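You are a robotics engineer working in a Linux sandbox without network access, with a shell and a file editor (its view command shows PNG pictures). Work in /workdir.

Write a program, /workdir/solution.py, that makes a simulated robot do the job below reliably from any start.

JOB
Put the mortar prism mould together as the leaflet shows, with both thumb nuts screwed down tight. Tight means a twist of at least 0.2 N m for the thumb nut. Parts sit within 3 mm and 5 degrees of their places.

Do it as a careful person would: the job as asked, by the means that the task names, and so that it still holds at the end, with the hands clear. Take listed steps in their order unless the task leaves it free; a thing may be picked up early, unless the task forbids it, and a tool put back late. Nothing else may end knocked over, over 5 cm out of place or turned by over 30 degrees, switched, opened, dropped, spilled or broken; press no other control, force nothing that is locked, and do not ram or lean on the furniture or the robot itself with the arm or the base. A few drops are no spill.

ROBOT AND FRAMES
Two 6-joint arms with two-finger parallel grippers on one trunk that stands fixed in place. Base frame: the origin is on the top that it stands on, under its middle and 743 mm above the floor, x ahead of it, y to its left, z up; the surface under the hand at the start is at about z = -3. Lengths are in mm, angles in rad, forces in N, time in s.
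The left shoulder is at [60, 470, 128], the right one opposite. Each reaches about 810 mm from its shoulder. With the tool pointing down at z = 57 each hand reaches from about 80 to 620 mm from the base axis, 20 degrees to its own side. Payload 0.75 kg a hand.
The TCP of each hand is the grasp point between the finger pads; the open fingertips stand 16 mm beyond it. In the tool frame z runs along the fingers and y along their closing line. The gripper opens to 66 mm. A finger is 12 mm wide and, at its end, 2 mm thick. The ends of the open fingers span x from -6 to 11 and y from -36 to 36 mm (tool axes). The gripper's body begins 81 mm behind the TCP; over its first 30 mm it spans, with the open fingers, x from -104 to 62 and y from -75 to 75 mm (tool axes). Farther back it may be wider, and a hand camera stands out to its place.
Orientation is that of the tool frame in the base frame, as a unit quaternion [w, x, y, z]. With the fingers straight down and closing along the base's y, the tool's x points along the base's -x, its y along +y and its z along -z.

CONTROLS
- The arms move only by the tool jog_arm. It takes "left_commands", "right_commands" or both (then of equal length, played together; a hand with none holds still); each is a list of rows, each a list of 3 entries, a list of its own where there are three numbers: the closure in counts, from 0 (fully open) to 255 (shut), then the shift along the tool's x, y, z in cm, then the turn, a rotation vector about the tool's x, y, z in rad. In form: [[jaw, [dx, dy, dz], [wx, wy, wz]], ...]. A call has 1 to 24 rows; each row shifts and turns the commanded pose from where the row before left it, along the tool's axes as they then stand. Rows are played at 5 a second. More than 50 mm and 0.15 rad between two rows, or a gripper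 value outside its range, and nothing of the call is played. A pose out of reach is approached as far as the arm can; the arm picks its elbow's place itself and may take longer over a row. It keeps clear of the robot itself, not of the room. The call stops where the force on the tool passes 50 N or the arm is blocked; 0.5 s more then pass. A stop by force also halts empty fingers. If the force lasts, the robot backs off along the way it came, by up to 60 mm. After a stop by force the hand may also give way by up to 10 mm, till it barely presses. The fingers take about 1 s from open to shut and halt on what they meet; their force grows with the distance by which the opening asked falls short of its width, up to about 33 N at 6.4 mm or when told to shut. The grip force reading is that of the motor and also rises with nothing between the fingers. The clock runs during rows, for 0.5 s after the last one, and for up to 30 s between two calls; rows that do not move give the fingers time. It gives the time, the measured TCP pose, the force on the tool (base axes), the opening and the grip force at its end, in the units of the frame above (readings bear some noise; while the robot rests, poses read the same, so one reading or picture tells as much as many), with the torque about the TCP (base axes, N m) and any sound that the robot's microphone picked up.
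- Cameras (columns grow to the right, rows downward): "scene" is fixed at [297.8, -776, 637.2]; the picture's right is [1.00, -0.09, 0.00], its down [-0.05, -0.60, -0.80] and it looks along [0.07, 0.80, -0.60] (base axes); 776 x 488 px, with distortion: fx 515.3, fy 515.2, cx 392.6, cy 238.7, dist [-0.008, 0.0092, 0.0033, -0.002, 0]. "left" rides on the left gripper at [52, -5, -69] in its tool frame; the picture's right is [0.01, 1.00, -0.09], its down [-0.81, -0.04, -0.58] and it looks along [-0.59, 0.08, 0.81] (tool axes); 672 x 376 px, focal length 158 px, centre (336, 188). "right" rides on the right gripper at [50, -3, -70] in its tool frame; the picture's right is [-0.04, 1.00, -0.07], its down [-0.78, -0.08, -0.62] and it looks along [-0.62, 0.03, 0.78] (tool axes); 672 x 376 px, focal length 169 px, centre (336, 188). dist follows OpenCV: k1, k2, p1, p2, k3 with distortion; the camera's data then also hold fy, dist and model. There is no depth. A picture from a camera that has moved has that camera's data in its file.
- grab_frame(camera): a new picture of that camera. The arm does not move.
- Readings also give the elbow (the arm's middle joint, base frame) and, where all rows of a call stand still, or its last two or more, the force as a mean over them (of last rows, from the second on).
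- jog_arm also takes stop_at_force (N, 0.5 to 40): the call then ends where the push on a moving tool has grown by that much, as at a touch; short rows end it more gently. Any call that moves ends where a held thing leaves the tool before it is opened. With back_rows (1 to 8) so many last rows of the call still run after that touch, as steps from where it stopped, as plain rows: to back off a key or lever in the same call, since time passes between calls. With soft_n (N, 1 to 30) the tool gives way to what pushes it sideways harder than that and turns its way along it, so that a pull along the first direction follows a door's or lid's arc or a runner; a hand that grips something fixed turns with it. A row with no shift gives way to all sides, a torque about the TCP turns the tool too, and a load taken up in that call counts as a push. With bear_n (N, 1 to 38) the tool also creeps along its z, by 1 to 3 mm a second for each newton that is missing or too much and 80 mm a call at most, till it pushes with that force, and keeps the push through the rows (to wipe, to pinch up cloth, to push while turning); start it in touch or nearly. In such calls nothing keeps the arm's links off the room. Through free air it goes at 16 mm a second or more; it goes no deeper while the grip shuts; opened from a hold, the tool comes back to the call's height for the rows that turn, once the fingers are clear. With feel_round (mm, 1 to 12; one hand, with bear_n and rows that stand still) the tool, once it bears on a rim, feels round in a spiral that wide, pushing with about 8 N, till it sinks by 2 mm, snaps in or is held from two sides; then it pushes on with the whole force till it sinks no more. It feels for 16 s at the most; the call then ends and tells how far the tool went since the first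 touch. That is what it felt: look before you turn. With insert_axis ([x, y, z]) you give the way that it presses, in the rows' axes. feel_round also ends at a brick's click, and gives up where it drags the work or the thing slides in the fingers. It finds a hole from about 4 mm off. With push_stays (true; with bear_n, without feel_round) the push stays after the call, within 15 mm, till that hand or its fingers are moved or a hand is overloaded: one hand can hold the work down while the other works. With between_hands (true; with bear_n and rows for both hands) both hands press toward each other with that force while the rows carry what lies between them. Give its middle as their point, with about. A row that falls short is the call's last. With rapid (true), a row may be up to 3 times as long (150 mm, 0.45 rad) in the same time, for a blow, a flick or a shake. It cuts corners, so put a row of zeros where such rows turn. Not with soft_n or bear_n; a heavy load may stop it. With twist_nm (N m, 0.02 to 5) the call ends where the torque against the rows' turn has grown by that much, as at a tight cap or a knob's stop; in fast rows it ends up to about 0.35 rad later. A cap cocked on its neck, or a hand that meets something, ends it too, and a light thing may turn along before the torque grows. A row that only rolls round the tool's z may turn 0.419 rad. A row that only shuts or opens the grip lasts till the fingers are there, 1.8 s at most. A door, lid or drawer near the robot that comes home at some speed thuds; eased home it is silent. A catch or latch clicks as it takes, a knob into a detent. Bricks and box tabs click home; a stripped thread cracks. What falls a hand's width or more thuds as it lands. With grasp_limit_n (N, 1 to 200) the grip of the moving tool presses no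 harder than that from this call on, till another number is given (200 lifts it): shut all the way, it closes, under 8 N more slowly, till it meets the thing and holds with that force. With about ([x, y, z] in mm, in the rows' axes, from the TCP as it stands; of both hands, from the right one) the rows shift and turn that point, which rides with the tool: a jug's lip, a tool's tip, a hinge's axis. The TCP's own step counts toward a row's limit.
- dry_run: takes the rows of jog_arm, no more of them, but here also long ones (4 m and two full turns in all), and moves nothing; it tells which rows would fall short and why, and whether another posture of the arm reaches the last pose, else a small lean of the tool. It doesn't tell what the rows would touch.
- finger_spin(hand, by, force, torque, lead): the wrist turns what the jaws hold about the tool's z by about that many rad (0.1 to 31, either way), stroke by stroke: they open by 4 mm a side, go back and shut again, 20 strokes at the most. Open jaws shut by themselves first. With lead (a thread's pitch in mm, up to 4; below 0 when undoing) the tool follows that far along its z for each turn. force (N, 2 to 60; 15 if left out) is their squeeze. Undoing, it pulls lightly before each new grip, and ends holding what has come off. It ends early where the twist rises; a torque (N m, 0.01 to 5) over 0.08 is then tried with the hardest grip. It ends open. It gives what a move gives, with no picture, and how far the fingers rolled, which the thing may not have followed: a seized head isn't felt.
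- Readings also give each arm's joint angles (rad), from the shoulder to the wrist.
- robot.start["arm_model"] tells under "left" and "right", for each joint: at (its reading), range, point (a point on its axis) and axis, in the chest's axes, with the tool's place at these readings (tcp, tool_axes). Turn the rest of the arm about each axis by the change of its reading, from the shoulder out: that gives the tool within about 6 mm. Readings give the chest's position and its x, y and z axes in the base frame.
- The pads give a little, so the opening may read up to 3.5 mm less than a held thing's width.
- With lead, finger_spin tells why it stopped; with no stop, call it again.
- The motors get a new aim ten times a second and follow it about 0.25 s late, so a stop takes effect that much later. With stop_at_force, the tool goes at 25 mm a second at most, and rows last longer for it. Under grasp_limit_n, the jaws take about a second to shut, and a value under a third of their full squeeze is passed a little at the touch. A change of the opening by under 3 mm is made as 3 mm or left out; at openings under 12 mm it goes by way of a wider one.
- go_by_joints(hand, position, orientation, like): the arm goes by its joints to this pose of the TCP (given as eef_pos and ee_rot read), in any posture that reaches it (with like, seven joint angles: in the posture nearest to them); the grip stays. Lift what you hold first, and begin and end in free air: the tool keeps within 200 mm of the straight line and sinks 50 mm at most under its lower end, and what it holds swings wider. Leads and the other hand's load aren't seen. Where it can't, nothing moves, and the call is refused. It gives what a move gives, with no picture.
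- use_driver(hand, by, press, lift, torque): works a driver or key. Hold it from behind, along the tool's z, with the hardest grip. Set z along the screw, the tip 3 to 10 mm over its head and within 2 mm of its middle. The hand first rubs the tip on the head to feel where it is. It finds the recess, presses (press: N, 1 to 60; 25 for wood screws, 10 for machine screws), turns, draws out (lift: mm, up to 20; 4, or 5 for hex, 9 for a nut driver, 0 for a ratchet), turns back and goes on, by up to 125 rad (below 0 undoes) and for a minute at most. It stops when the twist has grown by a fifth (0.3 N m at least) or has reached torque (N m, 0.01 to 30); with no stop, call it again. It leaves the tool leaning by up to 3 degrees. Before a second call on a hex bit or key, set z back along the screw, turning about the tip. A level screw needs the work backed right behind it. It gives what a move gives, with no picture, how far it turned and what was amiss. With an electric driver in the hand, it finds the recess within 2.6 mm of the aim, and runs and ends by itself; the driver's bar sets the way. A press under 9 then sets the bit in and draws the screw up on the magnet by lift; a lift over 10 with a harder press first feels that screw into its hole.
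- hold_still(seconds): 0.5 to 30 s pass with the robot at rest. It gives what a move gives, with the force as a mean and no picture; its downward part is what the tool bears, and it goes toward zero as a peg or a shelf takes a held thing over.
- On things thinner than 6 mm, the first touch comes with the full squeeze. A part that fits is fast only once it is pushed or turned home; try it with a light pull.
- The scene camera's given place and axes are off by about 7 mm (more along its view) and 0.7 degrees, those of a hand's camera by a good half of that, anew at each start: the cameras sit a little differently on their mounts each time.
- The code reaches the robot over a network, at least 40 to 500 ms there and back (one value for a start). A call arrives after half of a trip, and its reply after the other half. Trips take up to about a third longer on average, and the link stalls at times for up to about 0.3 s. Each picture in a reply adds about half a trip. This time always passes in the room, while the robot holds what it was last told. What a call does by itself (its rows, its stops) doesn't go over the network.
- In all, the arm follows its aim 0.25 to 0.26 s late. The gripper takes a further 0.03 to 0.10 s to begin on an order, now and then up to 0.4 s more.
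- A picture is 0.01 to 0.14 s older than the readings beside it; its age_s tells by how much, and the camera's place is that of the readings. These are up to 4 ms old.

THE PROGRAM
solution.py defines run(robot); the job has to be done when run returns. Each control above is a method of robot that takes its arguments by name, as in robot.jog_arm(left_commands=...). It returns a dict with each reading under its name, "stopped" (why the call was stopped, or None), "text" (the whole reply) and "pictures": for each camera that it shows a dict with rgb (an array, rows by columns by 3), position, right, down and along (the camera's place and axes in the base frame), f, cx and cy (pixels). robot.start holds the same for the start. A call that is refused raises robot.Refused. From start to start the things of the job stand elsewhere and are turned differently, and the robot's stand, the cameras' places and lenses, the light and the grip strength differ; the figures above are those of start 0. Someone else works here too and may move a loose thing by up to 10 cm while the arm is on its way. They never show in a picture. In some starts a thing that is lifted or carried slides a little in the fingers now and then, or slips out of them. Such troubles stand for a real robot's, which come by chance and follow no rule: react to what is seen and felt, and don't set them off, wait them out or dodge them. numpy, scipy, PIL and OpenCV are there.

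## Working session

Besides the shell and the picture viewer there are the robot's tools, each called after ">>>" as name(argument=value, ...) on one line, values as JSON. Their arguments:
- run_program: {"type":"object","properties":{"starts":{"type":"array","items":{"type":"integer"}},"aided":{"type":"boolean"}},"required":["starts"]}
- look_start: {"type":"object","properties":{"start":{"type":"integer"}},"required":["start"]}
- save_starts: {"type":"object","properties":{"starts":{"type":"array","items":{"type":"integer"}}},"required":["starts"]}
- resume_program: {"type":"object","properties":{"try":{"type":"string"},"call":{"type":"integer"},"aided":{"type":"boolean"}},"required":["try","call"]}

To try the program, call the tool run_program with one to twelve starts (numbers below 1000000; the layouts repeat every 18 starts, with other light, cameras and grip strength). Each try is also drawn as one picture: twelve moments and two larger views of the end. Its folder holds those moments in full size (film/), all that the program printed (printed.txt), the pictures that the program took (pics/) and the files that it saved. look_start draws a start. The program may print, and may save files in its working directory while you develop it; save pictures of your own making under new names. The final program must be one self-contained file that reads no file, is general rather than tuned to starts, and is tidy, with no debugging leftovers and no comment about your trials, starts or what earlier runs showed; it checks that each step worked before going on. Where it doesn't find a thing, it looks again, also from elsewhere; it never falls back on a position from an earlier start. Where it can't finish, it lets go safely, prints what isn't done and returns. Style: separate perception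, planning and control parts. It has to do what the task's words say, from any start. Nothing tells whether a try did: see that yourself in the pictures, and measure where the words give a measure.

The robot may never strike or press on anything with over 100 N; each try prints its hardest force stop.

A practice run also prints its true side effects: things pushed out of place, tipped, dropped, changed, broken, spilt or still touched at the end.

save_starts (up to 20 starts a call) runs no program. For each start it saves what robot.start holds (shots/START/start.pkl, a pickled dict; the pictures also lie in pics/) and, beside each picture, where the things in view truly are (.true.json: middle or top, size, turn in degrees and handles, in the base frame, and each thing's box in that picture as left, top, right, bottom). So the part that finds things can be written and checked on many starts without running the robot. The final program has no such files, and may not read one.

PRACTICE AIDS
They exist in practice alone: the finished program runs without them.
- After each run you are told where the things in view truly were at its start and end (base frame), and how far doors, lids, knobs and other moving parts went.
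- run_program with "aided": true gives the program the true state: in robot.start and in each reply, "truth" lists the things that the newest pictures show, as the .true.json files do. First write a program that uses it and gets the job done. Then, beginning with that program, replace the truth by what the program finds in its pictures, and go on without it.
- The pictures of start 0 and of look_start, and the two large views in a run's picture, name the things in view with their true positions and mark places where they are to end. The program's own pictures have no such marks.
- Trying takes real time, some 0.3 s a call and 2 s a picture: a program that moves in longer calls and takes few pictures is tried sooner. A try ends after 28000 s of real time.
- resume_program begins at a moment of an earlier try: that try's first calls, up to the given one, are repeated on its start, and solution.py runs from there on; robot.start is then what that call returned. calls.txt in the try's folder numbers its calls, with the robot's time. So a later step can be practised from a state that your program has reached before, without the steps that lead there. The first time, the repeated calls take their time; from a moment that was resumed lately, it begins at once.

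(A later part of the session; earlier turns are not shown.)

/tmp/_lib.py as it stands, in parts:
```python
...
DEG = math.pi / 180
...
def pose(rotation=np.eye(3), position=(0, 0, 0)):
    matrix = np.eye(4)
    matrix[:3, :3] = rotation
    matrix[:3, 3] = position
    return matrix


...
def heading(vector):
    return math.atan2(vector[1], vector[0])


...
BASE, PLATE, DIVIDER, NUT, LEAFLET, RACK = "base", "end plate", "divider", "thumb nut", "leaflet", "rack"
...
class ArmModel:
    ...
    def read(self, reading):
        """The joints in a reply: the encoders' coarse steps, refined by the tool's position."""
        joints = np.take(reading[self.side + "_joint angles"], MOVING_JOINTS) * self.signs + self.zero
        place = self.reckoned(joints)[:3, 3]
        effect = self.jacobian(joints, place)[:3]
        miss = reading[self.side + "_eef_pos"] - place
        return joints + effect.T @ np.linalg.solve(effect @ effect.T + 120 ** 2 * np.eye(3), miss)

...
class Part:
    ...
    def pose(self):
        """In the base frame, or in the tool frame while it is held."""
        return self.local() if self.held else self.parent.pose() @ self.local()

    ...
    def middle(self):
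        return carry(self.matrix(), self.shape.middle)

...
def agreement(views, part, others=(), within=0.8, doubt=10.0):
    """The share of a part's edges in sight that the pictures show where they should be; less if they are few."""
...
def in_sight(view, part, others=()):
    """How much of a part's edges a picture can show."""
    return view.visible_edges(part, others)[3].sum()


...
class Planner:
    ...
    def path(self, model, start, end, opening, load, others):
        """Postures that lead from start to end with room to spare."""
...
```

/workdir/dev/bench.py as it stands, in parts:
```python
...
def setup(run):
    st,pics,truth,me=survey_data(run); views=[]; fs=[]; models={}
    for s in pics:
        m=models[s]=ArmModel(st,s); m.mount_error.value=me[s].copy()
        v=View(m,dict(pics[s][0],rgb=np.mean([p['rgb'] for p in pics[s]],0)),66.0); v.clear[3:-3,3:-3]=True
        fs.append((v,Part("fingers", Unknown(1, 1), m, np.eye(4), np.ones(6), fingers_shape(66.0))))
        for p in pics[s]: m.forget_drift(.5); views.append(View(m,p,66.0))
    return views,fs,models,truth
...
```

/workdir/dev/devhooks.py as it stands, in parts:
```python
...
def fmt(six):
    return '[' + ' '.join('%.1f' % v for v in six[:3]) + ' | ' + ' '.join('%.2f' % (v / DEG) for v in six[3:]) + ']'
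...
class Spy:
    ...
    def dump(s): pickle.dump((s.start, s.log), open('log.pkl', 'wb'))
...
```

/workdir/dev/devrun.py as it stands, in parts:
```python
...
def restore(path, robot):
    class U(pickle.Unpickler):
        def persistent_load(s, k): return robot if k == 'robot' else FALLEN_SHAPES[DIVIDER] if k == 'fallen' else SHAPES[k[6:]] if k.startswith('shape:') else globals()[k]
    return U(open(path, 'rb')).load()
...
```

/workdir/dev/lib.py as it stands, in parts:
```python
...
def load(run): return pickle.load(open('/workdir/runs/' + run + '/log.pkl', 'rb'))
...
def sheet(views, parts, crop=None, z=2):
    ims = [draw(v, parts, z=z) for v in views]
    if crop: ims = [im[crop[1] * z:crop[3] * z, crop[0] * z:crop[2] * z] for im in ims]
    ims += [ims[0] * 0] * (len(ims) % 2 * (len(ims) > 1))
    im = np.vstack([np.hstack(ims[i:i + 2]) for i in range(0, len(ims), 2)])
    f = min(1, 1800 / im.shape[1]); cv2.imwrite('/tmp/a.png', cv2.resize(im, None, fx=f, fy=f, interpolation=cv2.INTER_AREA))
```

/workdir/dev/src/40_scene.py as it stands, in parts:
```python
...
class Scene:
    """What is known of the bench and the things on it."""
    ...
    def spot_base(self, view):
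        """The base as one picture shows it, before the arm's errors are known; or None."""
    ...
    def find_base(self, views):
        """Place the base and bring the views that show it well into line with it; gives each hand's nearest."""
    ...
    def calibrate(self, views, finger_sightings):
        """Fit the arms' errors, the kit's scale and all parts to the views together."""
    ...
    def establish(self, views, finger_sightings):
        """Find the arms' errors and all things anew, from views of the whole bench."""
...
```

>>> run_program(starts=[109,110,111,112,113,114,115,116,117,120])

```text
start 109: the program ran to its end; ended at 1843 s after 1325 calls; force stops 0; side effects: none; picture: runs/031_start109/film.png
truly, at the start (base frame, mm): mould base middle [365.0, -118.0, 8.0], turned -176.0 degrees; end plate middle [279.0, -360.0, 12.0], turned 82.0 degrees; end plate middle [238.0, -498.0, 12.0], turned 177.0 degrees; mould divider middle [264.0, 204.0, 22.0], turned -3.0 degrees; mould divider middle [273.0, 157.0, 22.0], turned -3.0 degrees; mould divider middle [259.0, 109.0, 22.0], turned -3.0 degrees; mould divider middle [257.0, 61.0, 22.0], turned -3.0 degrees; thumb nut middle [533.0, 73.0, 5.0], turned -16.0 degrees; thumb nut middle [279.0, 19.0, 11.0], turned -117.0 degrees; leaflet middle [646.0, -167.0, 115.0], turned -95.0 degrees
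truly, at the end (base frame, mm): mould base middle [366.0, -118.0, 8.0], turned -176.0 degrees; end plate middle [472.0, -111.0, 27.0], turned 4.0 degrees; end plate middle [259.0, -126.0, 27.0], turned -176.0 degrees; mould divider middle [367.0, -145.0, 27.0], turned -176.0 degrees; mould divider middle [363.0, -93.0, 27.0], turned -176.0 degrees; mould divider middle [141.0, -13.0, 12.0], turned 117.0 degrees; mould divider middle [371.0, -196.0, 27.0], turned -176.0 degrees; thumb nut middle [250.0, -127.0, 39.0], turned 159.0 degrees; thumb nut middle [481.0, -110.0, 39.0], turned -144.0 degrees
Trouble: the divider doesn't go into its place.
Trouble: the divider doesn't go into its place.
Trouble: the divider doesn't go into its place.
Trouble: the divider doesn't go into its place.
Trouble: the divider doesn't go into its place.
Trouble: the divider doesn't go into its place.
Trouble: the divider doesn't go into its place.
Trouble: the divider doesn't go into its place.
END False ['divider']

start 110: the program ran to its end; ended at 1239 s after 947 calls; force stops 0; side effects: none; picture: runs/031_start110/film.png
truly, at the start (base frame, mm): mould base middle [275.0, 34.0, 10.0], turned 8.0 degrees; end plate middle [334.0, -202.0, 14.0], turned -111.0 degrees; end plate middle [263.0, -392.0, 14.0], turned -159.0 degrees; mould divider middle [279.0, 339.0, 23.0], turned 2.0 degrees; mould divider middle [281.0, 293.0, 23.0], turned 2.0 degrees; mould divider middle [283.0, 248.0, 23.0], turned 2.0 degrees; mould divider middle [284.0, 203.0, 23.0], turned 2.0 degrees; thumb nut middle [479.0, 46.0, 7.0], turned 170.0 degrees; thumb nut middle [488.0, 188.0, 7.0], turned -116.0 degrees; leaflet middle [649.0, 74.0, 129.0], turned -88.0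 degrees
truly, at the end (base frame, mm): mould base middle [275.0, 34.0, 10.0], turned 8.0 degrees; end plate middle [174.0, 21.0, 28.0], turned -172.0 degrees; end plate middle [375.0, 48.0, 28.0], turned 8.0 degrees; mould divider middle [278.0, 10.0, 28.0], turned -172.0 degrees; mould divider middle [285.0, -39.0, 28.0], turned -172.0 degrees; mould divider middle [271.0, 59.0, 28.0], turned -172.0 degrees; mould divider middle [264.0, 108.0, 28.0], turned 8.0 degrees; thumb nut middle [383.0, 49.0, 39.0], turned 68.0 degrees; thumb nut middle [166.0, 19.0, 39.0], turned -153.0 degrees
END True []

start 111: the program ran to its end; ended at 2078 s after 1378 calls; force stops 0; side effects: none; picture: runs/031_start111/film.png
truly, at the start (base frame, mm): mould base middle [370.0, 0.0, 17.0], turned 169.0 degrees; end plate middle [352.0, -238.0, 21.0], turned -96.0 degrees; end plate middle [347.0, -408.0, 21.0], turned 132.0 degrees; mould divider middle [313.0, 348.0, 30.0], turned 3.0 degrees; mould divider middle [315.0, 300.0, 30.0], turned 3.0 degrees; mould divider middle [318.0, 252.0, 30.0], turned 3.0 degrees; mould divider middle [320.0, 203.0, 30.0], turned 3.0 degrees; thumb nut middle [502.0, 275.0, 18.0], turned -27.0 degrees; thumb nut middle [539.0, 382.0, 13.0], turned -109.0 degrees; leaflet middle [689.0, 110.0, 129.0], turned -82.0 degrees
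truly, at the end (base frame, mm): mould base middle [370.0, 0.0, 17.0], turned 169.0 degrees; end plate middle [265.0, 20.0, 36.0], turned 169.0 degrees; end plate middle [476.0, -21.0, 36.0], turned -11.0 degrees; mould divider middle [385.0, 77.0, 36.0], turned 169.0 degrees; mould divider middle [375.0, 26.0, 36.0], turned 169.0 degrees; mould divider middle [355.0, -78.0, 36.0], turned -11.0 degrees; mould divider middle [365.0, -26.0, 36.0], turned 169.0 degrees; thumb nut middle [485.0, -22.0, 48.0], turned -72.0 degrees; thumb nut middle [256.0, 22.0, 48.0], turned -115.0 degrees
Trouble: the end plate isn't where it was.
Trouble: the right arm was stopped in row 4 (right hand): the held thing left the tool; the commanded pose is now the measured one.
Trouble: the right arm was stopped in row 6 (right hand): the held thing left the tool; the commanded pose is now the measured one.
Trouble: the divider doesn't go into its place.
END True []

start 112: the program ran to its end; ended at 2583 s after 1347 calls; force stops 0; side effects: none; picture: runs/031_start112/film.png
truly, at the start (base frame, mm): mould base middle [228.0, 39.0, 7.0], turned -173.0 degrees; end plate middle [378.0, -326.0, 10.0], turned -45.0 degrees; end plate middle [402.0, -203.0, 10.0], turned -108.0 degrees; mould divider middle [302.0, 395.0, 19.0], turned 5.0 degrees; mould divider middle [306.0, 353.0, 19.0], turned 5.0 degrees; mould divider middle [310.0, 310.0, 19.0], turned 5.0 degrees; mould divider middle [313.0, 268.0, 19.0], turned 5.0 degrees; thumb nut middle [475.0, 157.0, 3.0], turned -69.0 degrees; thumb nut middle [516.0, 356.0, 3.0], turned -50.0 degrees; leaflet middle [684.0, 193.0, 117.0], turned -82.0 degrees
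truly, at the end (base frame, mm): mould base middle [228.0, 39.0, 7.0], turned -173.0 degrees; end plate middle [134.0, 27.0, 23.0], turned -173.0 degrees; end plate middle [323.0, 50.0, 23.0], turned 7.0 degrees; mould divider middle [219.0, 108.0, 23.0], turned 7.0 degrees; mould divider middle [231.0, 16.0, 23.0], turned -173.0 degrees; mould divider middle [237.0, -30.0, 23.0], turned -173.0 degrees; mould divider middle [225.0, 62.0, 23.0], turned 7.0 degrees; thumb nut middle [331.0, 51.0, 34.0], turned -37.0 degrees; thumb nut middle [126.0, 26.0, 34.0], turned 119.0 degrees
Trouble: a part isn't to be found.
Trouble: a part isn't to be found.
Trouble: the thumb nut didn't stay where it was put.
Trouble: the divider doesn't go into its place.
END True []

start 113: the program ran to its end; ended at 1109 s after 875 calls; force stops 0; side effects: none; picture: runs/031_start113/film.png
truly, at the start (base frame, mm): mould base middle [243.0, -6.0, 11.0], turned 85.0 degrees; end plate middle [392.0, -238.0, 15.0], turned -17.0 degrees; end plate middle [150.0, -265.0, 15.0], turned -21.0 degrees; mould divider middle [327.0, 367.0, 25.0], turned -5.0 degrees; mould divider middle [323.0, 319.0, 25.0], turned -5.0 degrees; mould divider middle [319.0, 271.0, 25.0], turned -5.0 degrees; mould divider middle [315.0, 223.0, 25.0], turned -5.0 degrees; thumb nut middle [423.0, 27.0, 8.0], turned 95.0 degrees; thumb nut middle [532.0, 408.0, 7.0], turned -164.0 degrees; leaflet middle [592.0, -122.0, 123.0], turned -98.0 degrees
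truly, at the end (base frame, mm): mould base middle [243.0, -6.0, 11.0], turned 85.0 degrees; end plate middle [253.0, 102.0, 30.0], turned 85.0 degrees; end plate middle [233.0, -113.0, 30.0], turned -95.0 degrees; mould divider middle [269.0, -7.0, 30.0], turned 85.0 degrees; mould divider middle [216.0, -3.0, 30.0], turned 85.0 degrees; mould divider middle [321.0, -12.0, 30.0], turned 85.0 degrees; mould divider middle [164.0, 2.0, 30.0], turned -95.0 degrees; thumb nut middle [232.0, -122.0, 42.0], turned 62.0 degrees; thumb nut middle [254.0, 110.0, 42.0], turned 79.0 degrees
END True []

start 114: the program ran to its end; ended at 734 s after 268 calls; force stops 0; side effects: none; picture: runs/031_start114/film.png
truly, at the start (base frame, mm): mould base middle [389.0, -25.0, 10.0], turned -20.0 degrees; end plate middle [193.0, -268.0, 14.0], turned 61.0 degrees; end plate middle [332.0, -429.0, 14.0], turned -103.0 degrees; mould divider middle [322.0, 276.0, 22.0], turned 2.0 degrees; mould divider middle [323.0, 232.0, 22.0], turned 2.0 degrees; mould divider middle [325.0, 189.0, 22.0], turned 2.0 degrees; mould divider middle [326.0, 145.0, 22.0], turned 2.0 degrees; thumb nut middle [244.0, 336.0, 7.0], turned 141.0 degrees; thumb nut middle [431.0, 360.0, 7.0], turned -163.0 degrees; leaflet middle [686.0, -170.0, 119.0], turned -79.0 degrees
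truly, at the end (base frame, mm): mould base middle [389.0, -25.0, 10.0], turned -20.0 degrees; end plate middle [193.0, -268.0, 14.0], turned 61.0 degrees; end plate middle [332.0, -429.0, 14.0], turned -103.0 degrees; mould divider middle [322.0, 276.0, 22.0], turned 2.0 degrees; mould divider middle [323.0, 232.0, 22.0], turned 2.0 degrees; mould divider middle [325.0, 189.0, 22.0], turned 2.0 degrees; mould divider middle [326.0, 145.0, 22.0], turned 2.0 degrees; thumb nut middle [244.0, 336.0, 7.0], turned 141.0 degrees; thumb nut middle [431.0, 360.0, 7.0], turned -163.0 degrees
Trouble: the end plate isn't where it was.
Trouble: the fingers missed the end plate.
Trouble: the end plate isn't where it was.
Trouble: the end plate isn't where it was.
Trouble: the end plate isn't where it was.
Trouble: the fingers missed the end plate.
Trouble: the fingers missed the end plate.
END False ['end plate', 'end plate', 'thumb nut', 'thumb nut', 'divider', 'divider', 'divider', 'divider']

start 115: the program ran to its end; ended at 1571 s after 1074 calls; force stops 0; side effects: none; picture: runs/031_start115/film.png
truly, at the start (base frame, mm): mould base middle [344.0, -39.0, 14.0], turned -38.0 degrees; end plate middle [366.0, -302.0, 17.0], turned -105.0 degrees; end plate middle [205.0, -437.0, 17.0], turned 178.0 degrees; mould divider middle [229.0, 271.0, 26.0], turned 5.0 degrees; mould divider middle [228.0, 228.0, 26.0], turned 5.0 degrees; mould divider middle [232.0, 184.0, 26.0], turned 5.0 degrees; mould divider middle [236.0, 140.0, 26.0], turned 5.0 degrees; thumb nut middle [382.0, 298.0, 16.0], turned -21.0 degrees; thumb nut middle [250.0, 339.0, 11.0], turned 34.0 degrees; leaflet middle [643.0, -139.0, 127.0], turned -87.0 degrees
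truly, at the end (base frame, mm): mould base middle [346.0, -38.0, 14.0], turned -37.0 degrees; end plate middle [424.0, -97.0, 31.0], turned -37.0 degrees; end plate middle [268.0, 21.0, 31.0], turned 143.0 degrees; mould divider middle [332.0, -56.0, 31.0], turned 143.0 degrees; mould divider middle [389.0, 20.0, 31.0], turned 143.0 degrees; mould divider middle [360.0, -18.0, 31.0], turned 143.0 degrees; mould divider middle [303.0, -95.0, 31.0], turned -37.0 degrees; thumb nut middle [430.0, -102.0, 42.0], turned 82.0 degrees; thumb nut middle [262.0, 26.0, 42.0], turned -130.0 degrees
Trouble: the right arm was stopped in row 5 (right hand): the held thing left the tool; the commanded pose is now the measured one.
Trouble: the end plate isn't where it was.
Trouble: the divider doesn't go into its place.
END True []

start 116: the program ran to its end; ended at 1504 s after 911 calls; force stops 0; side effects: none; picture: runs/031_start116/film.png
truly, at the start (base frame, mm): mould base middle [310.0, -62.0, 9.0], turned -37.0 degrees; end plate middle [335.0, -291.0, 13.0], turned -86.0 degrees; end plate middle [352.0, -382.0, 13.0], turned -50.0 degrees; mould divider middle [306.0, 283.0, 21.0], turned 0.0 degrees; mould divider middle [311.0, 236.0, 21.0], turned 0.0 degrees; mould divider middle [311.0, 190.0, 21.0], turned 0.0 degrees; mould divider middle [311.0, 145.0, 21.0], turned 0.0 degrees; thumb nut middle [492.0, 130.0, 9.0], turned -30.0 degrees; thumb nut middle [382.0, 337.0, 5.0], turned 8.0 degrees; leaflet middle [663.0, -16.0, 123.0], turned -83.0 degrees
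truly, at the end (base frame, mm): mould base middle [310.0, -62.0, 9.0], turned -37.0 degrees; end plate middle [392.0, -123.0, 26.0], turned -37.0 degrees; end plate middle [228.0, -1.0, 26.0], turned 143.0 degrees; mould divider middle [354.0, -2.0, 26.0], turned 143.0 degrees; mould divider middle [324.0, -42.0, 26.0], turned 143.0 degrees; mould divider middle [295.0, -82.0, 26.0], turned 143.0 degrees; mould divider middle [265.0, -122.0, 26.0], turned -37.0 degrees; thumb nut middle [398.0, -128.0, 38.0], turned -14.0 degrees; thumb nut middle [221.0, 4.0, 38.0], turned -10.0 degrees
END True []

start 117: the program ran to its end; ended at 2213 s after 1306 calls; force stops 0; side effects: none; picture: runs/031_start117/film.png
truly, at the start (base frame, mm): mould base middle [314.0, -98.0, 11.0], turned 85.0 degrees; end plate middle [261.0, -304.0, 16.0], turned 97.0 degrees; end plate middle [268.0, -402.0, 16.0], turned -86.0 degrees; mould divider middle [224.0, 273.0, 25.0], turned 2.0 degrees; mould divider middle [232.0, 225.0, 25.0], turned 2.0 degrees; mould divider middle [228.0, 174.0, 25.0], turned 2.0 degrees; mould divider middle [230.0, 125.0, 25.0], turned 2.0 degrees; thumb nut middle [402.0, 84.0, 8.0], turned 8.0 degrees; thumb nut middle [177.0, 305.0, 12.0], turned 85.0 degrees; leaflet middle [630.0, 33.0, 124.0], turned -87.0 degrees
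truly, at the end (base frame, mm): mould base middle [314.0, -98.0, 11.0], turned 85.0 degrees; end plate middle [324.0, 12.0, 31.0], turned 85.0 degrees; end plate middle [303.0, -208.0, 31.0], turned -95.0 degrees; mould divider middle [233.0, -90.0, 31.0], turned 85.0 degrees; mould divider middle [340.0, -101.0, 31.0], turned 85.0 degrees; mould divider middle [231.0, 174.0, 25.0], turned 2.0 degrees; mould divider middle [232.0, 140.0, 20.0], turned 2.0 degrees; thumb nut middle [303.0, -217.0, 43.0], turned 59.0 degrees; thumb nut middle [324.0, 21.0, 43.0], turned -55.0 degrees
Trouble: the end plate isn't where it was.
Trouble: the left arm was stopped in row 1 (left hand): the held thing left the tool; the commanded pose is now the measured one.
Trouble: the thumb nut didn't stay where it was put.
Trouble: the right arm was stopped in row 5 (right hand): the held thing left the tool; the commanded pose is now the measured one.
Trouble: the left arm was stopped in row 5 (left hand): the held thing left the tool; the commanded pose is now the measured one.
Trouble: the fingers don't get down to the divider.
Trouble: the fingers don't get down to the divider.
END False ['divider', 'divider']

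start 120: the program ran to its end; ended at 1531 s after 1158 calls; force stops 0; side effects: none; picture: runs/031_start120/film.png
truly, at the start (base frame, mm): mould base middle [408.0, -160.0, 16.0], turned -87.0 degrees; end plate middle [357.0, -385.0, 20.0], turned -83.0 degrees; end plate middle [264.0, -519.0, 20.0], turned -52.0 degrees; mould divider middle [302.0, 212.0, 29.0], turned 2.0 degrees; mould divider middle [304.0, 164.0, 29.0], turned 2.0 degrees; mould divider middle [306.0, 116.0, 29.0], turned 2.0 degrees; mould divider middle [308.0, 69.0, 29.0], turned 2.0 degrees; thumb nut middle [182.0, 330.0, 13.0], turned 35.0 degrees; thumb nut middle [576.0, 133.0, 13.0], turned 27.0 degrees; leaflet middle [668.0, -157.0, 143.0], turned -77.0 degrees
truly, at the end (base frame, mm): mould base middle [408.0, -160.0, 16.0], turned -87.0 degrees; end plate middle [413.0, -266.0, 35.0], turned -87.0 degrees; end plate middle [402.0, -54.0, 35.0], turned 93.0 degrees; mould divider middle [330.0, -165.0, 35.0], turned 93.0 degrees; mould divider middle [381.0, -162.0, 35.0], turned -87.0 degrees; mould divider middle [433.0, -159.0, 35.0], turned 93.0 degrees; mould divider middle [485.0, -156.0, 35.0], turned -87.0 degrees; thumb nut middle [414.0, -275.0, 47.0], turned -176.0 degrees; thumb nut middle [402.0, -45.0, 47.0], turned 31.0 degrees
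Trouble: the divider doesn't go into its place.
Trouble: the left arm was stopped in row 1 (left hand): the held thing left the tool; the commanded pose is now the measured one.
END True []
```

```bash
cd /workdir/dev; grep -vE "swung|nudge" ../runs/031_start114/out.txt | head -50 | cut -c1-200
```

```text
SAVED 0 t=0 real 0
   leaflet [0.81, 0.51, 0.8, 0.76, 0.77, 0.77, 0.72, 0.71, 0.71]
   search False ['end plate', 'divider'] 52 [('e', 0.68, [187.0, -279.0, 20.0]), ('d', 0.66, [328.0, 144.0, 16.0]), ('d', 0.64, [332.0, 182.0, 20.0])]
     new end plate [ 187.13 -279.37   19.74] lean 1 novelty 1.00 0.56
     new divider [327.97 144.08  16.02] lean 0 novelty 1.00 0.65
     new divider [331.78 182.14  19.67] lean 0 novelty 0.94 0.59
     new divider [331.66 189.07  15.13] lean 0 novelty 0.56 0.56
     new divider [326.26 234.15  17.08] lean 0 novelty 1.00 0.51
   search False ['end plate'] 25 [('e', 0.54, [337.0, -427.0, 14.0]), ('e', 0.48, [332.0, 278.0, 15.0]), ('e', 0.48, [328.0, 278.0, 15.0])]
   search True ['thumb nut'] 60 [('t', 0.87, [246.0, 337.0, -1.0]), ('t', 0.87, [246.0, 337.0, -1.0]), ('t', 0.87, [246.0, 337.0, -1.0])]
     new thumb nut [246.15 337.28  -0.79] lean 87 novelty 1.00 0.84
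     new thumb nut [436.83 360.16  -0.24] lean 87 novelty 1.00 0.80
     review base None [391.89 -27.61   2.06] 0.90 [0.5 -0.5 -0.0 | -0.09 0.06 -0.02]
     review end plate None [ 188.56 -279.42   15.62] 0.90 [0.4 0.1 -0.5 | -0.08 0.11 0.01]
     review divider None [328.94 143.81  16.31] 0.94 [0.3 0.2 0.2 | 0.01 -0.06 0.05]
     review divider None [327.6  187.98  15.79] 0.94 [0.2 0.2 -0.0 | -0.03 -0.01 0.02]
     review divider None [327.6  187.99  15.78] 0.94 [0.2 0.1 0.1 | -0.03 -0.00 0.02]
     review divider None [326.66 232.32  15.54] 0.95 [0.3 0.2 0.4 | 0.00 -0.00 0.05]
     review thumb nut None [246.74 337.79  -0.35] 0.90 [0.6 0.5 -0.2 | -0.02 0.01 -0.46]
     review thumb nut None [436.5  360.67  -0.21] 0.94 [-0.3 0.5 -0.0 | -0.03 0.11 -0.47]
     review base None [391.72 -27.83   2.02] 0.90 [-0.2 -0.3 -0.0 | -0.07 0.05 0.04]
     review end plate None [ 188.64 -279.3    15.31] 0.90 [0.1 0.1 -0.3 | -0.28 0.24 0.03]
     review divider None [328.56 143.6   16.28] 0.94 [-0.4 -0.2 -0.0 | 0.00 0.07 0.03]
     review divider None [327.02 187.7   15.91] 0.94 [-0.6 -0.3 0.1 | -0.09 0.02 0.03]
     review divider None [327.02 187.7   15.91] 0.94 [-0.6 -0.3 0.1 | -0.09 0.02 0.02]
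     review divider None [326.31 232.03  15.68] 0.94 [-0.4 -0.3 0.1 | -0.06 -0.09 0.02]
     review thumb nut None [246.37 337.35   0.42] 0.93 [-0.4 -0.4 0.6 | -0.10 0.08 0.35]
     review thumb nut None [436.34 360.96  -0.46] 0.92 [-0.2 0.3 -0.3 | -0.02 0.08 -0.05]
   search False ['end plate'] 20 [('e', 0.44, [324.0, 280.0, 16.0]), ('e', 0.15, [309.0, 2.0, 21.0]), ('e', 0.14, [475.0, -58.0, 21.0])]
   search True ['end plate'] 26 [('e', 0.55, [460.0, 205.0, -2.0]), ('e', 0.55, [460.0, 205.0, -2.0]), ('e', 0.47, [325.0, 275.0, 13.0])]
     review base None [391.61 -27.92   2.  ] 0.90 [-0.1 -0.1 -0.0 | -0.06 0.04 0.00]
     review end plate None [ 188.64 -279.3    15.15] 0.90 [0.0 -0.0 -0.2 | -0.28 0.24 -0.00]
     review divider None [328.52 143.55  16.29] 0.94 [-0.0 -0.1 0.0 | 0.00 0.08 -0.01]
     review divider None [326.98 187.65  15.98] 0.94 [-0.0 -0.0 0.1 | -0.09 0.02 -0.01]
     review divider None [326.98 187.65  15.98] 0.94 [-0.0 -0.0 0.1 | -0.09 0.02 -0.01]
     review divider None [326.3  231.98  15.73] 0.94 [-0.0 -0.0 0.1 | -0.06 -0.09 -0.01]
     review thumb nut None [246.37 337.32   0.42] 0.93 [-0.0 -0.0 0.6 | -0.10 0.08 -0.03]
     review thumb nut None [436.32 360.92  -0.43] 0.92 [-0.0 -0.0 -0.3 | -0.02 0.08 -0.08]
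  [000] around
  [001] around
  [002] around
  [003] around
     review base None [391.39 -28.09   1.98] 0.90 [-0.2 -0.1 -0.0 | -0.04 0.04 0.02]
     review end plate None [ 188.65 -279.31   15.08] 0.90 [0.0 -0.0 -0.1 | -0.27 0.24 0.00]
     review divider None [328.3  143.26  16.36] 0.94 [-0.2 -0.3 0.1 | 0.00 0.10 0.02]
     review divider None [326.74 187.34  15.98] 0.94 [-0.2 -0.3 0.0 | -0.09 0.03 -0.01]
     review divider None [326.74 187.34  15.98] 0.94 [-0.2 -0.3 0.0 | -0.09 0.03 -0.01]
     review divider None [326.04 231.68  15.64] 0.94 [-0.3 -0.3 -0.1 | -0.07 -0.09 -0.01]
     review thumb nut None [246.37 337.05   0.41] 0.93 [0.0 -0.3 0.6 | -0.07 0.05 0.20]
     review thumb nut None [435.92 360.34   0.26] 0.92 [-0.4 -0.6 0.4 | -0.02 0.07 0.02]
```

```bash
cd /workdir/dev; grep -vE "swung|nudge|review (base|divider|thumb)|around" ../runs/031_start114/out.txt | sed -n 14,60p | cut -c1-170; cat bench.py
```

```text
     review end plate None [ 188.64 -279.3    15.31] 0.90 [0.1 0.1 -0.3 | -0.28 0.24 0.03]
   search False ['end plate'] 20 [('e', 0.44, [324.0, 280.0, 16.0]), ('e', 0.15, [309.0, 2.0, 21.0]), ('e', 0.14, [475.0, -58.0, 21.0])]
   search True ['end plate'] 26 [('e', 0.55, [460.0, 205.0, -2.0]), ('e', 0.55, [460.0, 205.0, -2.0]), ('e', 0.47, [325.0, 275.0, 13.0])]
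     review end plate None [ 188.64 -279.3    15.15] 0.90 [0.0 -0.0 -0.2 | -0.28 0.24 -0.00]
     review end plate None [ 188.65 -279.31   15.08] 0.90 [0.0 -0.0 -0.1 | -0.27 0.24 0.00]
   search False ['end plate'] 20 [('e', 0.45, [326.0, 280.0, 16.0]), ('e', 0.43, [312.0, 280.0, 16.0]), ('e', 0.42, [308.0, 280.0, 16.0])]
   search True ['end plate'] 25 [('e', 0.55, [458.0, 205.0, -1.0]), ('e', 0.54, [460.0, 205.0, -2.0]), ('e', 0.54, [460.0, 205.0, -2.0])]
     new end plate [458.38 205.29  -0.98] lean 90 novelty 1.00 0.44
     review end plate None [ 188.65 -279.31   15.04] 0.90 [0.0 -0.0 -0.0 | -0.27 0.24 -0.00]
     review end plate None [459.88 205.45  -0.92] 0.64 [1.5 0.2 0.1 | -0.50 5.74 0.04]
SAVED 75 t=242 real 374
ROUTE end plate 75 [459.88 205.45  -0.92] [('left', 'edgewise', array([443., 205.,  20.]))]
  [008] pick 0.50 [-0.6 -0.2 -0.4 | 0.08 2.58 0.09] [-0.0 0.0 -0.9 | 0.16 0.01 0.00]
  [009] pick 0.36 [-0.7 0.0 -0.9 | -0.66 2.86 -0.06] [0.0 0.2 -2.1 | 0.12 -0.01 0.00]
TROUBLE 85 the end plate isn't where it was
     review end plate None [459.41 205.61  -2.09] 0.53 [0.2 0.1 -0.3 | 0.86 0.43 0.16]
   search False ['end plate'] 8 [('e', 0.45, [326.0, 272.0, 15.0]), ('e', 0.34, [374.0, 273.0, 15.0]), ('e', 0.19, [307.0, 2.0, 21.0])]
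   search True ['end plate'] 44 [('e', 0.55, [458.0, 206.0, -2.0]), ('e', 0.51, [459.0, 206.0, -3.0]), ('e', 0.49, [326.0, 293.0, 28.0])]
   search False ['end plate'] 11 [('e', 0.53, [326.0, 281.0, 15.0]), ('e', 0.53, [323.0, 272.0, 15.0]), ('e', 0.38, [374.0, 273.0, 16.0])]
   search True ['end plate'] 33 [('e', 0.58, [459.0, 221.0, -4.0]), ('e', 0.58, [459.0, 222.0, -4.0]), ('e', 0.58, [459.0, 222.0, -4.0])]
     new end plate [458.63 221.27  -3.77] lean 90 novelty 1.00 0.53
     review end plate None [ 188.04 -279.65   14.73] 0.81 [-0.6 -0.3 -0.3 | 0.04 0.06 1.69]
     review end plate None [459.02 221.23  -3.62] 0.60 [0.4 -0.0 0.1 | -0.27 5.27 0.02]
SAVED 113 t=366 real 484
ROUTE end plate 113 [459.02 221.23  -3.62] [('left', 'edgewise', array([442., 221.,  17.]))]
  [018] pick 0.50 [-0.3 -1.5 0.1 | 0.16 1.84 -0.20] [-0.1 -0.0 0.1 | 0.10 -0.01 -0.01]
  [019] pick 0.56 [-0.1 -6.8 -0.6 | 0.52 2.78 0.89] [-0.6 0.1 -1.3 | 0.14 -0.05 -0.00]
TROUBLE 125 the fingers missed the end plate
     review end plate None [459.32 212.67  -3.32] 0.55 [0.4 -1.8 0.9 | -0.66 0.39 -0.91]
   search False ['end plate'] 10 [('e', 0.46, [329.0, 271.0, 17.0]), ('e', 0.45, [326.0, 273.0, 15.0]), ('e', 0.21, [472.0, 157.0, 15.0])]
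   search True ['end plate'] 48 [('e', 0.56, [460.0, 221.0, 2.0]), ('e', 0.56, [460.0, 221.0, 2.0]), ('e', 0.54, [461.0, 219.0, 2.0])]
     new end plate [460.46 220.55   1.8 ] lean 114 novelty 1.00 0.65
     review end plate None [460.4  221.01   1.98] 0.66 [-0.1 0.5 0.2 | 0.04 -0.04 0.02]
SAVED 140 t=425 real 528
ROUTE end plate 140 [460.4  221.01   1.98] [('left', 'edgewise', array([451., 221.,  27.]))]
  [024] pick 0.39 [1.1 -9.8 -0.0 | -0.78 1.96 0.64] [-0.9 0.1 -0.3 | 0.10 -0.17 -0.01]
TROUBLE 142 the end plate isn't where it was
     review end plate None [461.98 212.26   3.77] 0.65 [0.4 1.1 1.8 | 0.33 6.27 -0.89]
SAVED 156 t=470 real 558
ROUTE end plate 156 [461.98 212.26   3.77] [('left', 'edgewise', array([456., 212.,  30.]))]
  [029] pick 0.27 [0.6 1.8 -0.3 | -0.20 0.40 0.83] [0.2 0.3 -0.5 | -0.01 0.01 0.01]
TROUBLE 158 the end plate isn't where it was
     review end plate None [462.74 216.64   4.04] 0.64 [0.1 2.6 0.6 | -0.38 3.53 -0.69]
SAVED 173 t=509 real 584
ROUTE end plate 173 [462.74 216.64   4.04] [('left', 'edgewise', array([458., 217.,  31.]))]
  [034] pick 0.26 [0.2 -0.9 -0.2 | -0.17 0.83 1.05] [-0.0 0.1 -0.3 | 0.02 -0.03 0.02]
TROUBLE 175 the end plate isn't where it was
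exec(open('/workdir/dev/lib.py').read())
import multiprocessing as mp
cv2.setNumThreads(1)
def say(*a): pass
def survey_data(run):
    f='/tmp/sv_%s.pkl'%run
    if not os.path.exists(f):
        st,log=load(run); pics=defaultdict(list); truth={}
        for n,k,r in log[:45]:
            if n=='grab_frame' and k['camera']!='scene': pics[k['camera']].append(r['pictures'][k['camera']])
            for t in r.get('truth',[]): truth[(t['name'],tuple(np.round(np.array(t['centre'])/4)))]=t
        me={}
        for s in pics:
            m=ArmModel(st,s); fit_mount(m,pics[s],66.0); me[s]=m.mount_error.value
        pickle.dump((st,dict(pics),list(truth.values()),me),open(f,'wb'))
    return pickle.load(open(f,'rb'))
def setup(run):
    st,pics,truth,me=survey_data(run); views=[]; fs=[]; models={}
    for s in pics:
        m=models[s]=ArmModel(st,s); m.mount_error.value=me[s].copy()
        v=View(m,dict(pics[s][0],rgb=np.mean([p['rgb'] for p in pics[s]],0)),66.0); v.clear[3:-3,3:-3]=True
        fs.append((v,Part("fingers", Unknown(1, 1), m, np.eye(4), np.ones(6), fingers_shape(66.0))))
        for p in pics[s]: m.forget_drift(.5); views.append(View(m,p,66.0))
    return views,fs,models,truth
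def one(run):
    views,fs,models,truth=setup(run); sc=Scene(); t=time.time()
    try: sc.establish(views,fs)
    except Trouble as e: return run+' '+str(e)
    E=[]
    for p in sc.parts:
        c=carry(p.matrix(), {BASE: (0, 0, 2), PLATE: (-8.6, 0, 20)}.get(p.name, p.shape.middle))
        E.append(min([c-t['centre'] for t in truth if t['name'].endswith(p.name)]+[np.full(3,99.)],key=norm))
    E=np.array(E); med=np.median(E,0)
    va=[np.average([agreement([v],p,sc.parts) for p in sc.parts if p.name!=NUT],weights=[in_sight(v,p,sc.parts)*(v in near(views,p,12))+1e-9 for p in sc.parts if p.name!=NUT]) for v in views if sum(in_sight(v,p,sc.parts)*(v in near(views,p,12)) for p in sc.parts if p.name!=NUT)>100]
    return '%-12s %2.0fs s%.3f miss %s off %s worst %.1f agree mean %.2f min %.2f | '%(run,time.time()-t,sc.size,[n[0] for n in sc.missing()],med,np.abs(E-med).max(),np.mean(va),min(va))+' '.join('%s %s'%(m.joint_error.value/DEG,(m.sag.value*1e3).round()) for m in models.values())
if __name__=='__main__':
    runs=sys.argv[1:] or ['017_start7','016_start7','015_start7','017_start2']+['013_start%d'%i for i in range(18,30)]
    with mp.Pool(2) as P:
        for l in P.imap(one,runs): print(l,flush=True)
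```

```bash
cd /workdir/dev; cat > t18.py <<'E'
exec(open('bench.py').read().split("if __name__")[0])
run=sys.argv[1]
views,fs,models,truth=setup(run); sc=Scene()
def show(tag):
    print(tag,'s%.3f bench %.1f'%(sc.size,sc.bench.height.value[0]),' '.join('%s %s %s'%(m.joint_error.value/DEG,(m.sag.value*1e3).round(),m.mount_error.value[:3]) for m in models.values()))
    print('    ',' '.join('%.2f/%d'%(agreement([v],sc.base),in_sight(v,sc.base)) for v in views))
_c=Scene.calibrate
def c(self,vs,f): _c(self,vs,f); show('cal %d views %d parts'%(len(vs),len(self.parts)))
Scene.calibrate=c
sc.establish(views,fs)
sheet([views[i] for i in (1,4,10,11)],sc.parts,z=2)
E
python3 t18.py 031_start114; python3 t18.py 023_start42 | tail -2; python3 t18.py 031_start114 >/dev/null
```

```text
cal 8 views 1 parts s0.968 bench -5.2 [-0.14  1.84 -2.9   0.61  1.19  2.62] [-6. -2.  0.] [-1.25  1.06  2.24] [-1.62  0.1  -1.17  2.97  1.27  0.95] [-4. -1. -0.] [ 0.71 -0.54 -1.22]
     0.00/0 0.46/143 0.85/186 0.85/252 0.39/130 0.19/70 0.89/208 0.89/250 0.42/134 0.11/113 0.00/0 0.04/186 0.82/203 0.21/238 0.66/177 0.17/113 0.75/192 0.84/247 0.33/79 0.11/96
cal 20 views 1 parts s0.973 bench -11.2 [-0.69  2.29 -2.31  0.78  0.29  2.06] [-7. -2.  0.] [-0.96  1.1   2.15] [-1.37  0.84 -1.46  2.65  1.94  1.32] [-5. -2. -1.] [ 0.76 -0.58 -1.17]
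     0.00/0 0.19/138 0.85/186 0.85/252 0.34/130 0.35/67 0.88/208 0.90/250 0.57/136 0.40/114 0.00/0 0.24/162 0.74/202 0.74/230 0.78/179 0.34/113 0.71/192 0.81/247 0.37/81 0.09/96
cal 20 views 6 parts s0.968 bench -14.8 [-0.23  1.65 -1.19  0.11 -0.88  2.58] [-4. -1. -1.] [-1.42  0.93  2.31] [-1.37  1.01 -1.3   2.57  1.45  1.22] [-4. -2. -0.] [ 0.64 -0.73 -1.15]
     0.00/0 0.08/137 0.85/186 0.63/252 0.29/129 0.22/63 0.89/208 0.89/250 0.57/134 0.63/112 0.00/0 0.42/162 0.65/203 0.57/232 0.79/178 0.32/114 0.77/192 0.84/247 0.32/77 0.27/96
cal 20 views 6 parts s0.960 bench -12.0 [-0.31  0.11  0.91  0.02 -1.93  2.17] [-1.  0. -0.] [-1.27  0.85  2.4 ] [-1.07  1.2  -1.69  2.68  1.68  1.37] [-4. -2. -0.] [ 0.64 -0.8  -1.09]
     0.00/0 0.23/138 0.85/186 0.88/251 0.85/126 0.70/56 0.88/208 0.89/250 0.72/132 0.78/110 0.00/0 0.22/162 0.65/203 0.58/232 0.71/178 0.33/114 0.82/191 0.84/247 0.61/76 0.30/96
cal 20 views 6 parts s0.952 bench -8.2 [-0.3   0.55  0.22  0.26 -1.2   1.95] [0. 0. 0.] [ 2.15  0.45 -2.05] [-1.05  0.03  0.22  2.83 -0.14  1.14] [-3. -0. -0.] [ 2.53  0.93 -2.18]
     0.00/0 0.37/99 0.87/186 0.83/246 0.89/148 0.70/37 0.83/176 0.83/217 0.62/97 0.84/100 0.00/0 0.75/128 0.85/194 0.77/239 0.80/185 0.79/76 0.74/168 0.82/220 0.75/55 0.85/89
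```

View /tmp/a.png

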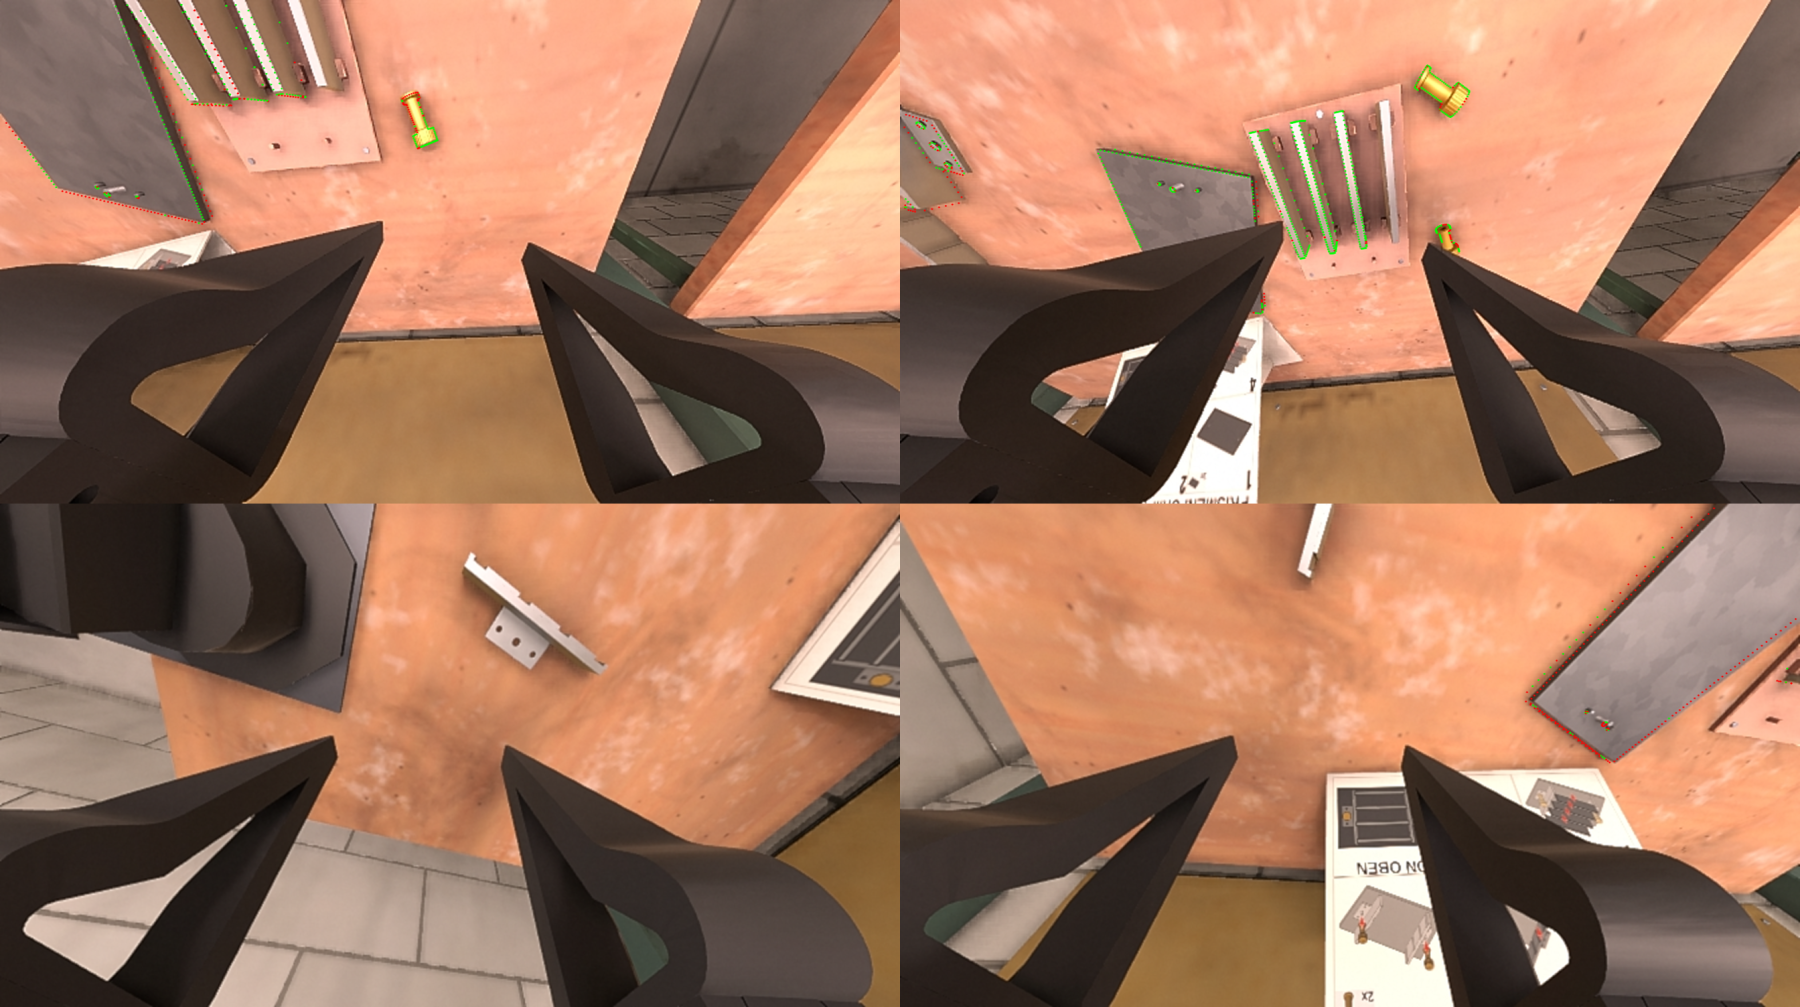

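```bash
cd /workdir/dev; cat > t19.py <<'E'
exec(open('bench.py').read().split("if __name__")[0])
run=sys.argv[1]
views,fs,models,truth=setup(run); sc=Scene()
for i,v in enumerate(views):
    b=sc.spot_base(v)
    if b: print(i,'%.2f/%d'%(agreement([v],b),in_sight(v,b)),b.middle(),'yaw %.1f'%(heading(b.pose()[:,0])/DEG%180),b.pose()[:2,2]/DEG)
al=sc.find_base(views); sc.calibrate(al,fs)
for v in al: print(views.index(v),'%.2f'%agreement([v],sc.base),fmt(v.drift.value))
print(sc.size)
sheet([views[int(i)] for i in sys.argv[2:]],sc.parts,z=2) if sys.argv[2:] else 0
E
python3 t19.py 031_start114;  python3 t19.py 023_start42
```

```text
1 0.85/137 [397.95 -43.7   -2.34] yaw 162.8 [ 0.32 -0.37]
2 0.84/186 [394.05 -33.82  -4.99] yaw 162.5 [ 0.69 -0.05]
3 0.84/252 [402.91 -18.5    0.93] yaw 162.1 [1.05 0.42]
6 0.89/208 [392.17 -24.6   -3.94] yaw 162.5 [1.19 0.16]
7 0.90/250 [395.29 -19.61  -6.21] yaw 162.6 [1.29 0.04]
11 0.80/160 [376.67 -17.73 -36.73] yaw 162.0 [-2.2  -0.68]
12 0.83/203 [394.03 -24.05 -14.  ] yaw 161.7 [-2.34  2.49]
13 0.80/232 [397.34 -13.79 -11.06] yaw 162.6 [-2.28  2.34]
14 0.78/178 [397.02 -24.16 -10.82] yaw 162.5 [-2.91  0.62]
16 0.82/190 [400.03 -28.76 -10.29] yaw 161.4 [-3.25  2.04]
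17 0.83/247 [409.98 -26.13  -6.06] yaw 161.2 [-3.19  1.6 ]
16 0.75 [-0.5 0.0 0.4 | 0.08 0.01 0.02]
12 0.82 [1.4 -0.3 -0.1 | 0.07 0.26 0.04]
17 0.84 [-0.3 1.2 -1.3 | -0.36 -0.06 0.03]
14 0.66 [-0.5 0.9 0.9 | 0.06 0.00 -0.08]
6 0.89 [-0.2 0.0 0.3 | -0.01 -0.11 -0.04]
7 0.89 [0.4 -1.3 -0.1 | 0.29 -0.04 0.09]
2 0.85 [1.8 0.5 -0.8 | -0.02 -0.12 -0.09]
3 0.85 [-1.8 0.2 0.6 | -0.10 0.44 0.05]
0.9683453130634955
2 0.88/186 [393.24 -34.42  -4.93] yaw 162.5 [ 0.65 -0.02]
3 0.82/243 [402.91 -18.83   0.8 ] yaw 162.0 [1.3  0.49]
6 0.82/176 [392.32 -24.31  -4.71] yaw 162.6 [ 0.8  -0.03]
7 0.82/217 [395.13 -19.8   -7.22] yaw 162.5 [0.89 0.41]
12 0.85/194 [393.24 -22.6  -13.92] yaw 161.8 [-2.2  2.1]
13 0.77/238 [397.56 -11.97 -10.26] yaw 162.8 [-2.11  1.93]
16 0.73/167 [401.07 -28.7   -9.8 ] yaw 161.5 [-2.63  2.13]
17 0.82/220 [410.43 -24.57  -5.96] yaw 161.4 [-3.    1.36]
16 0.72 [-0.0 0.2 0.1 | -0.06 0.02 -0.08]
12 0.84 [0.4 -0.6 0.2 | 0.06 0.16 0.05]
17 0.82 [-0.3 0.5 -0.6 | -0.13 -0.04 0.07]
13 0.77 [0.2 0.3 0.1 | -0.10 0.08 -0.04]
6 0.82 [-0.2 0.1 -0.1 | 0.10 -0.04 -0.01]
7 0.81 [0.5 -1.1 0.1 | 0.32 0.13 -0.03]
2 0.88 [1.7 0.4 -0.4 | 0.02 -0.17 0.00]
3 0.79 [-1.9 0.2 0.5 | -0.33 0.46 0.06]
0.9587036706924807
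```

```bash
cd /workdir/dev; df -h /tmp /workdir | tail -2; ls /tmp/sv_* | wc -l; cat > cb.py <<'E'
exec(open('bench.py').read().split("if __name__")[0])
RUNS=sorted(os.path.basename(d) for p in ('023','024','027','030','031') for d in glob.glob('/workdir/runs/%s_*'%p) if os.path.exists(d+'/log.pkl'))
def prep(run):
    f='/tmp/sp_%s.pkl'%run
    if not os.path.exists(f):
        views,fs,models,truth=setup(run); sc=Scene()
        sp=[(lambda b:b and b.pose())(sc.spot_base(v)) for v in views]
        r='023_start42' if run=='031_start114' else run
        js=sorted(glob.glob('/workdir/runs/%s/job_*.pkl'%r))
        for j in js[1:]:
            s=restore(r,int(j[-8:-4])).scene
            if s.base in s.parts: break
        pickle.dump((sp,[(p.name,p.pose()) for p in s.parts if p.name!=NUT],s.size),open(f,'wb'))
    return pickle.load(open(f,'rb'))
if __name__=='__main__' and sys.argv[1:]==['prep']:
    with mp.Pool(2,maxtasksperchild=1) as P: print(len(P.map(prep,RUNS,1)))
E
time python3 cb.py prep
```

```text
/dev/vda        252G   17G   65G  21% /
/dev/vda        252G   17G   65G  21% /
34
37
real	1m18.875s
user	2m25.103s
sys	0m7.869s
```

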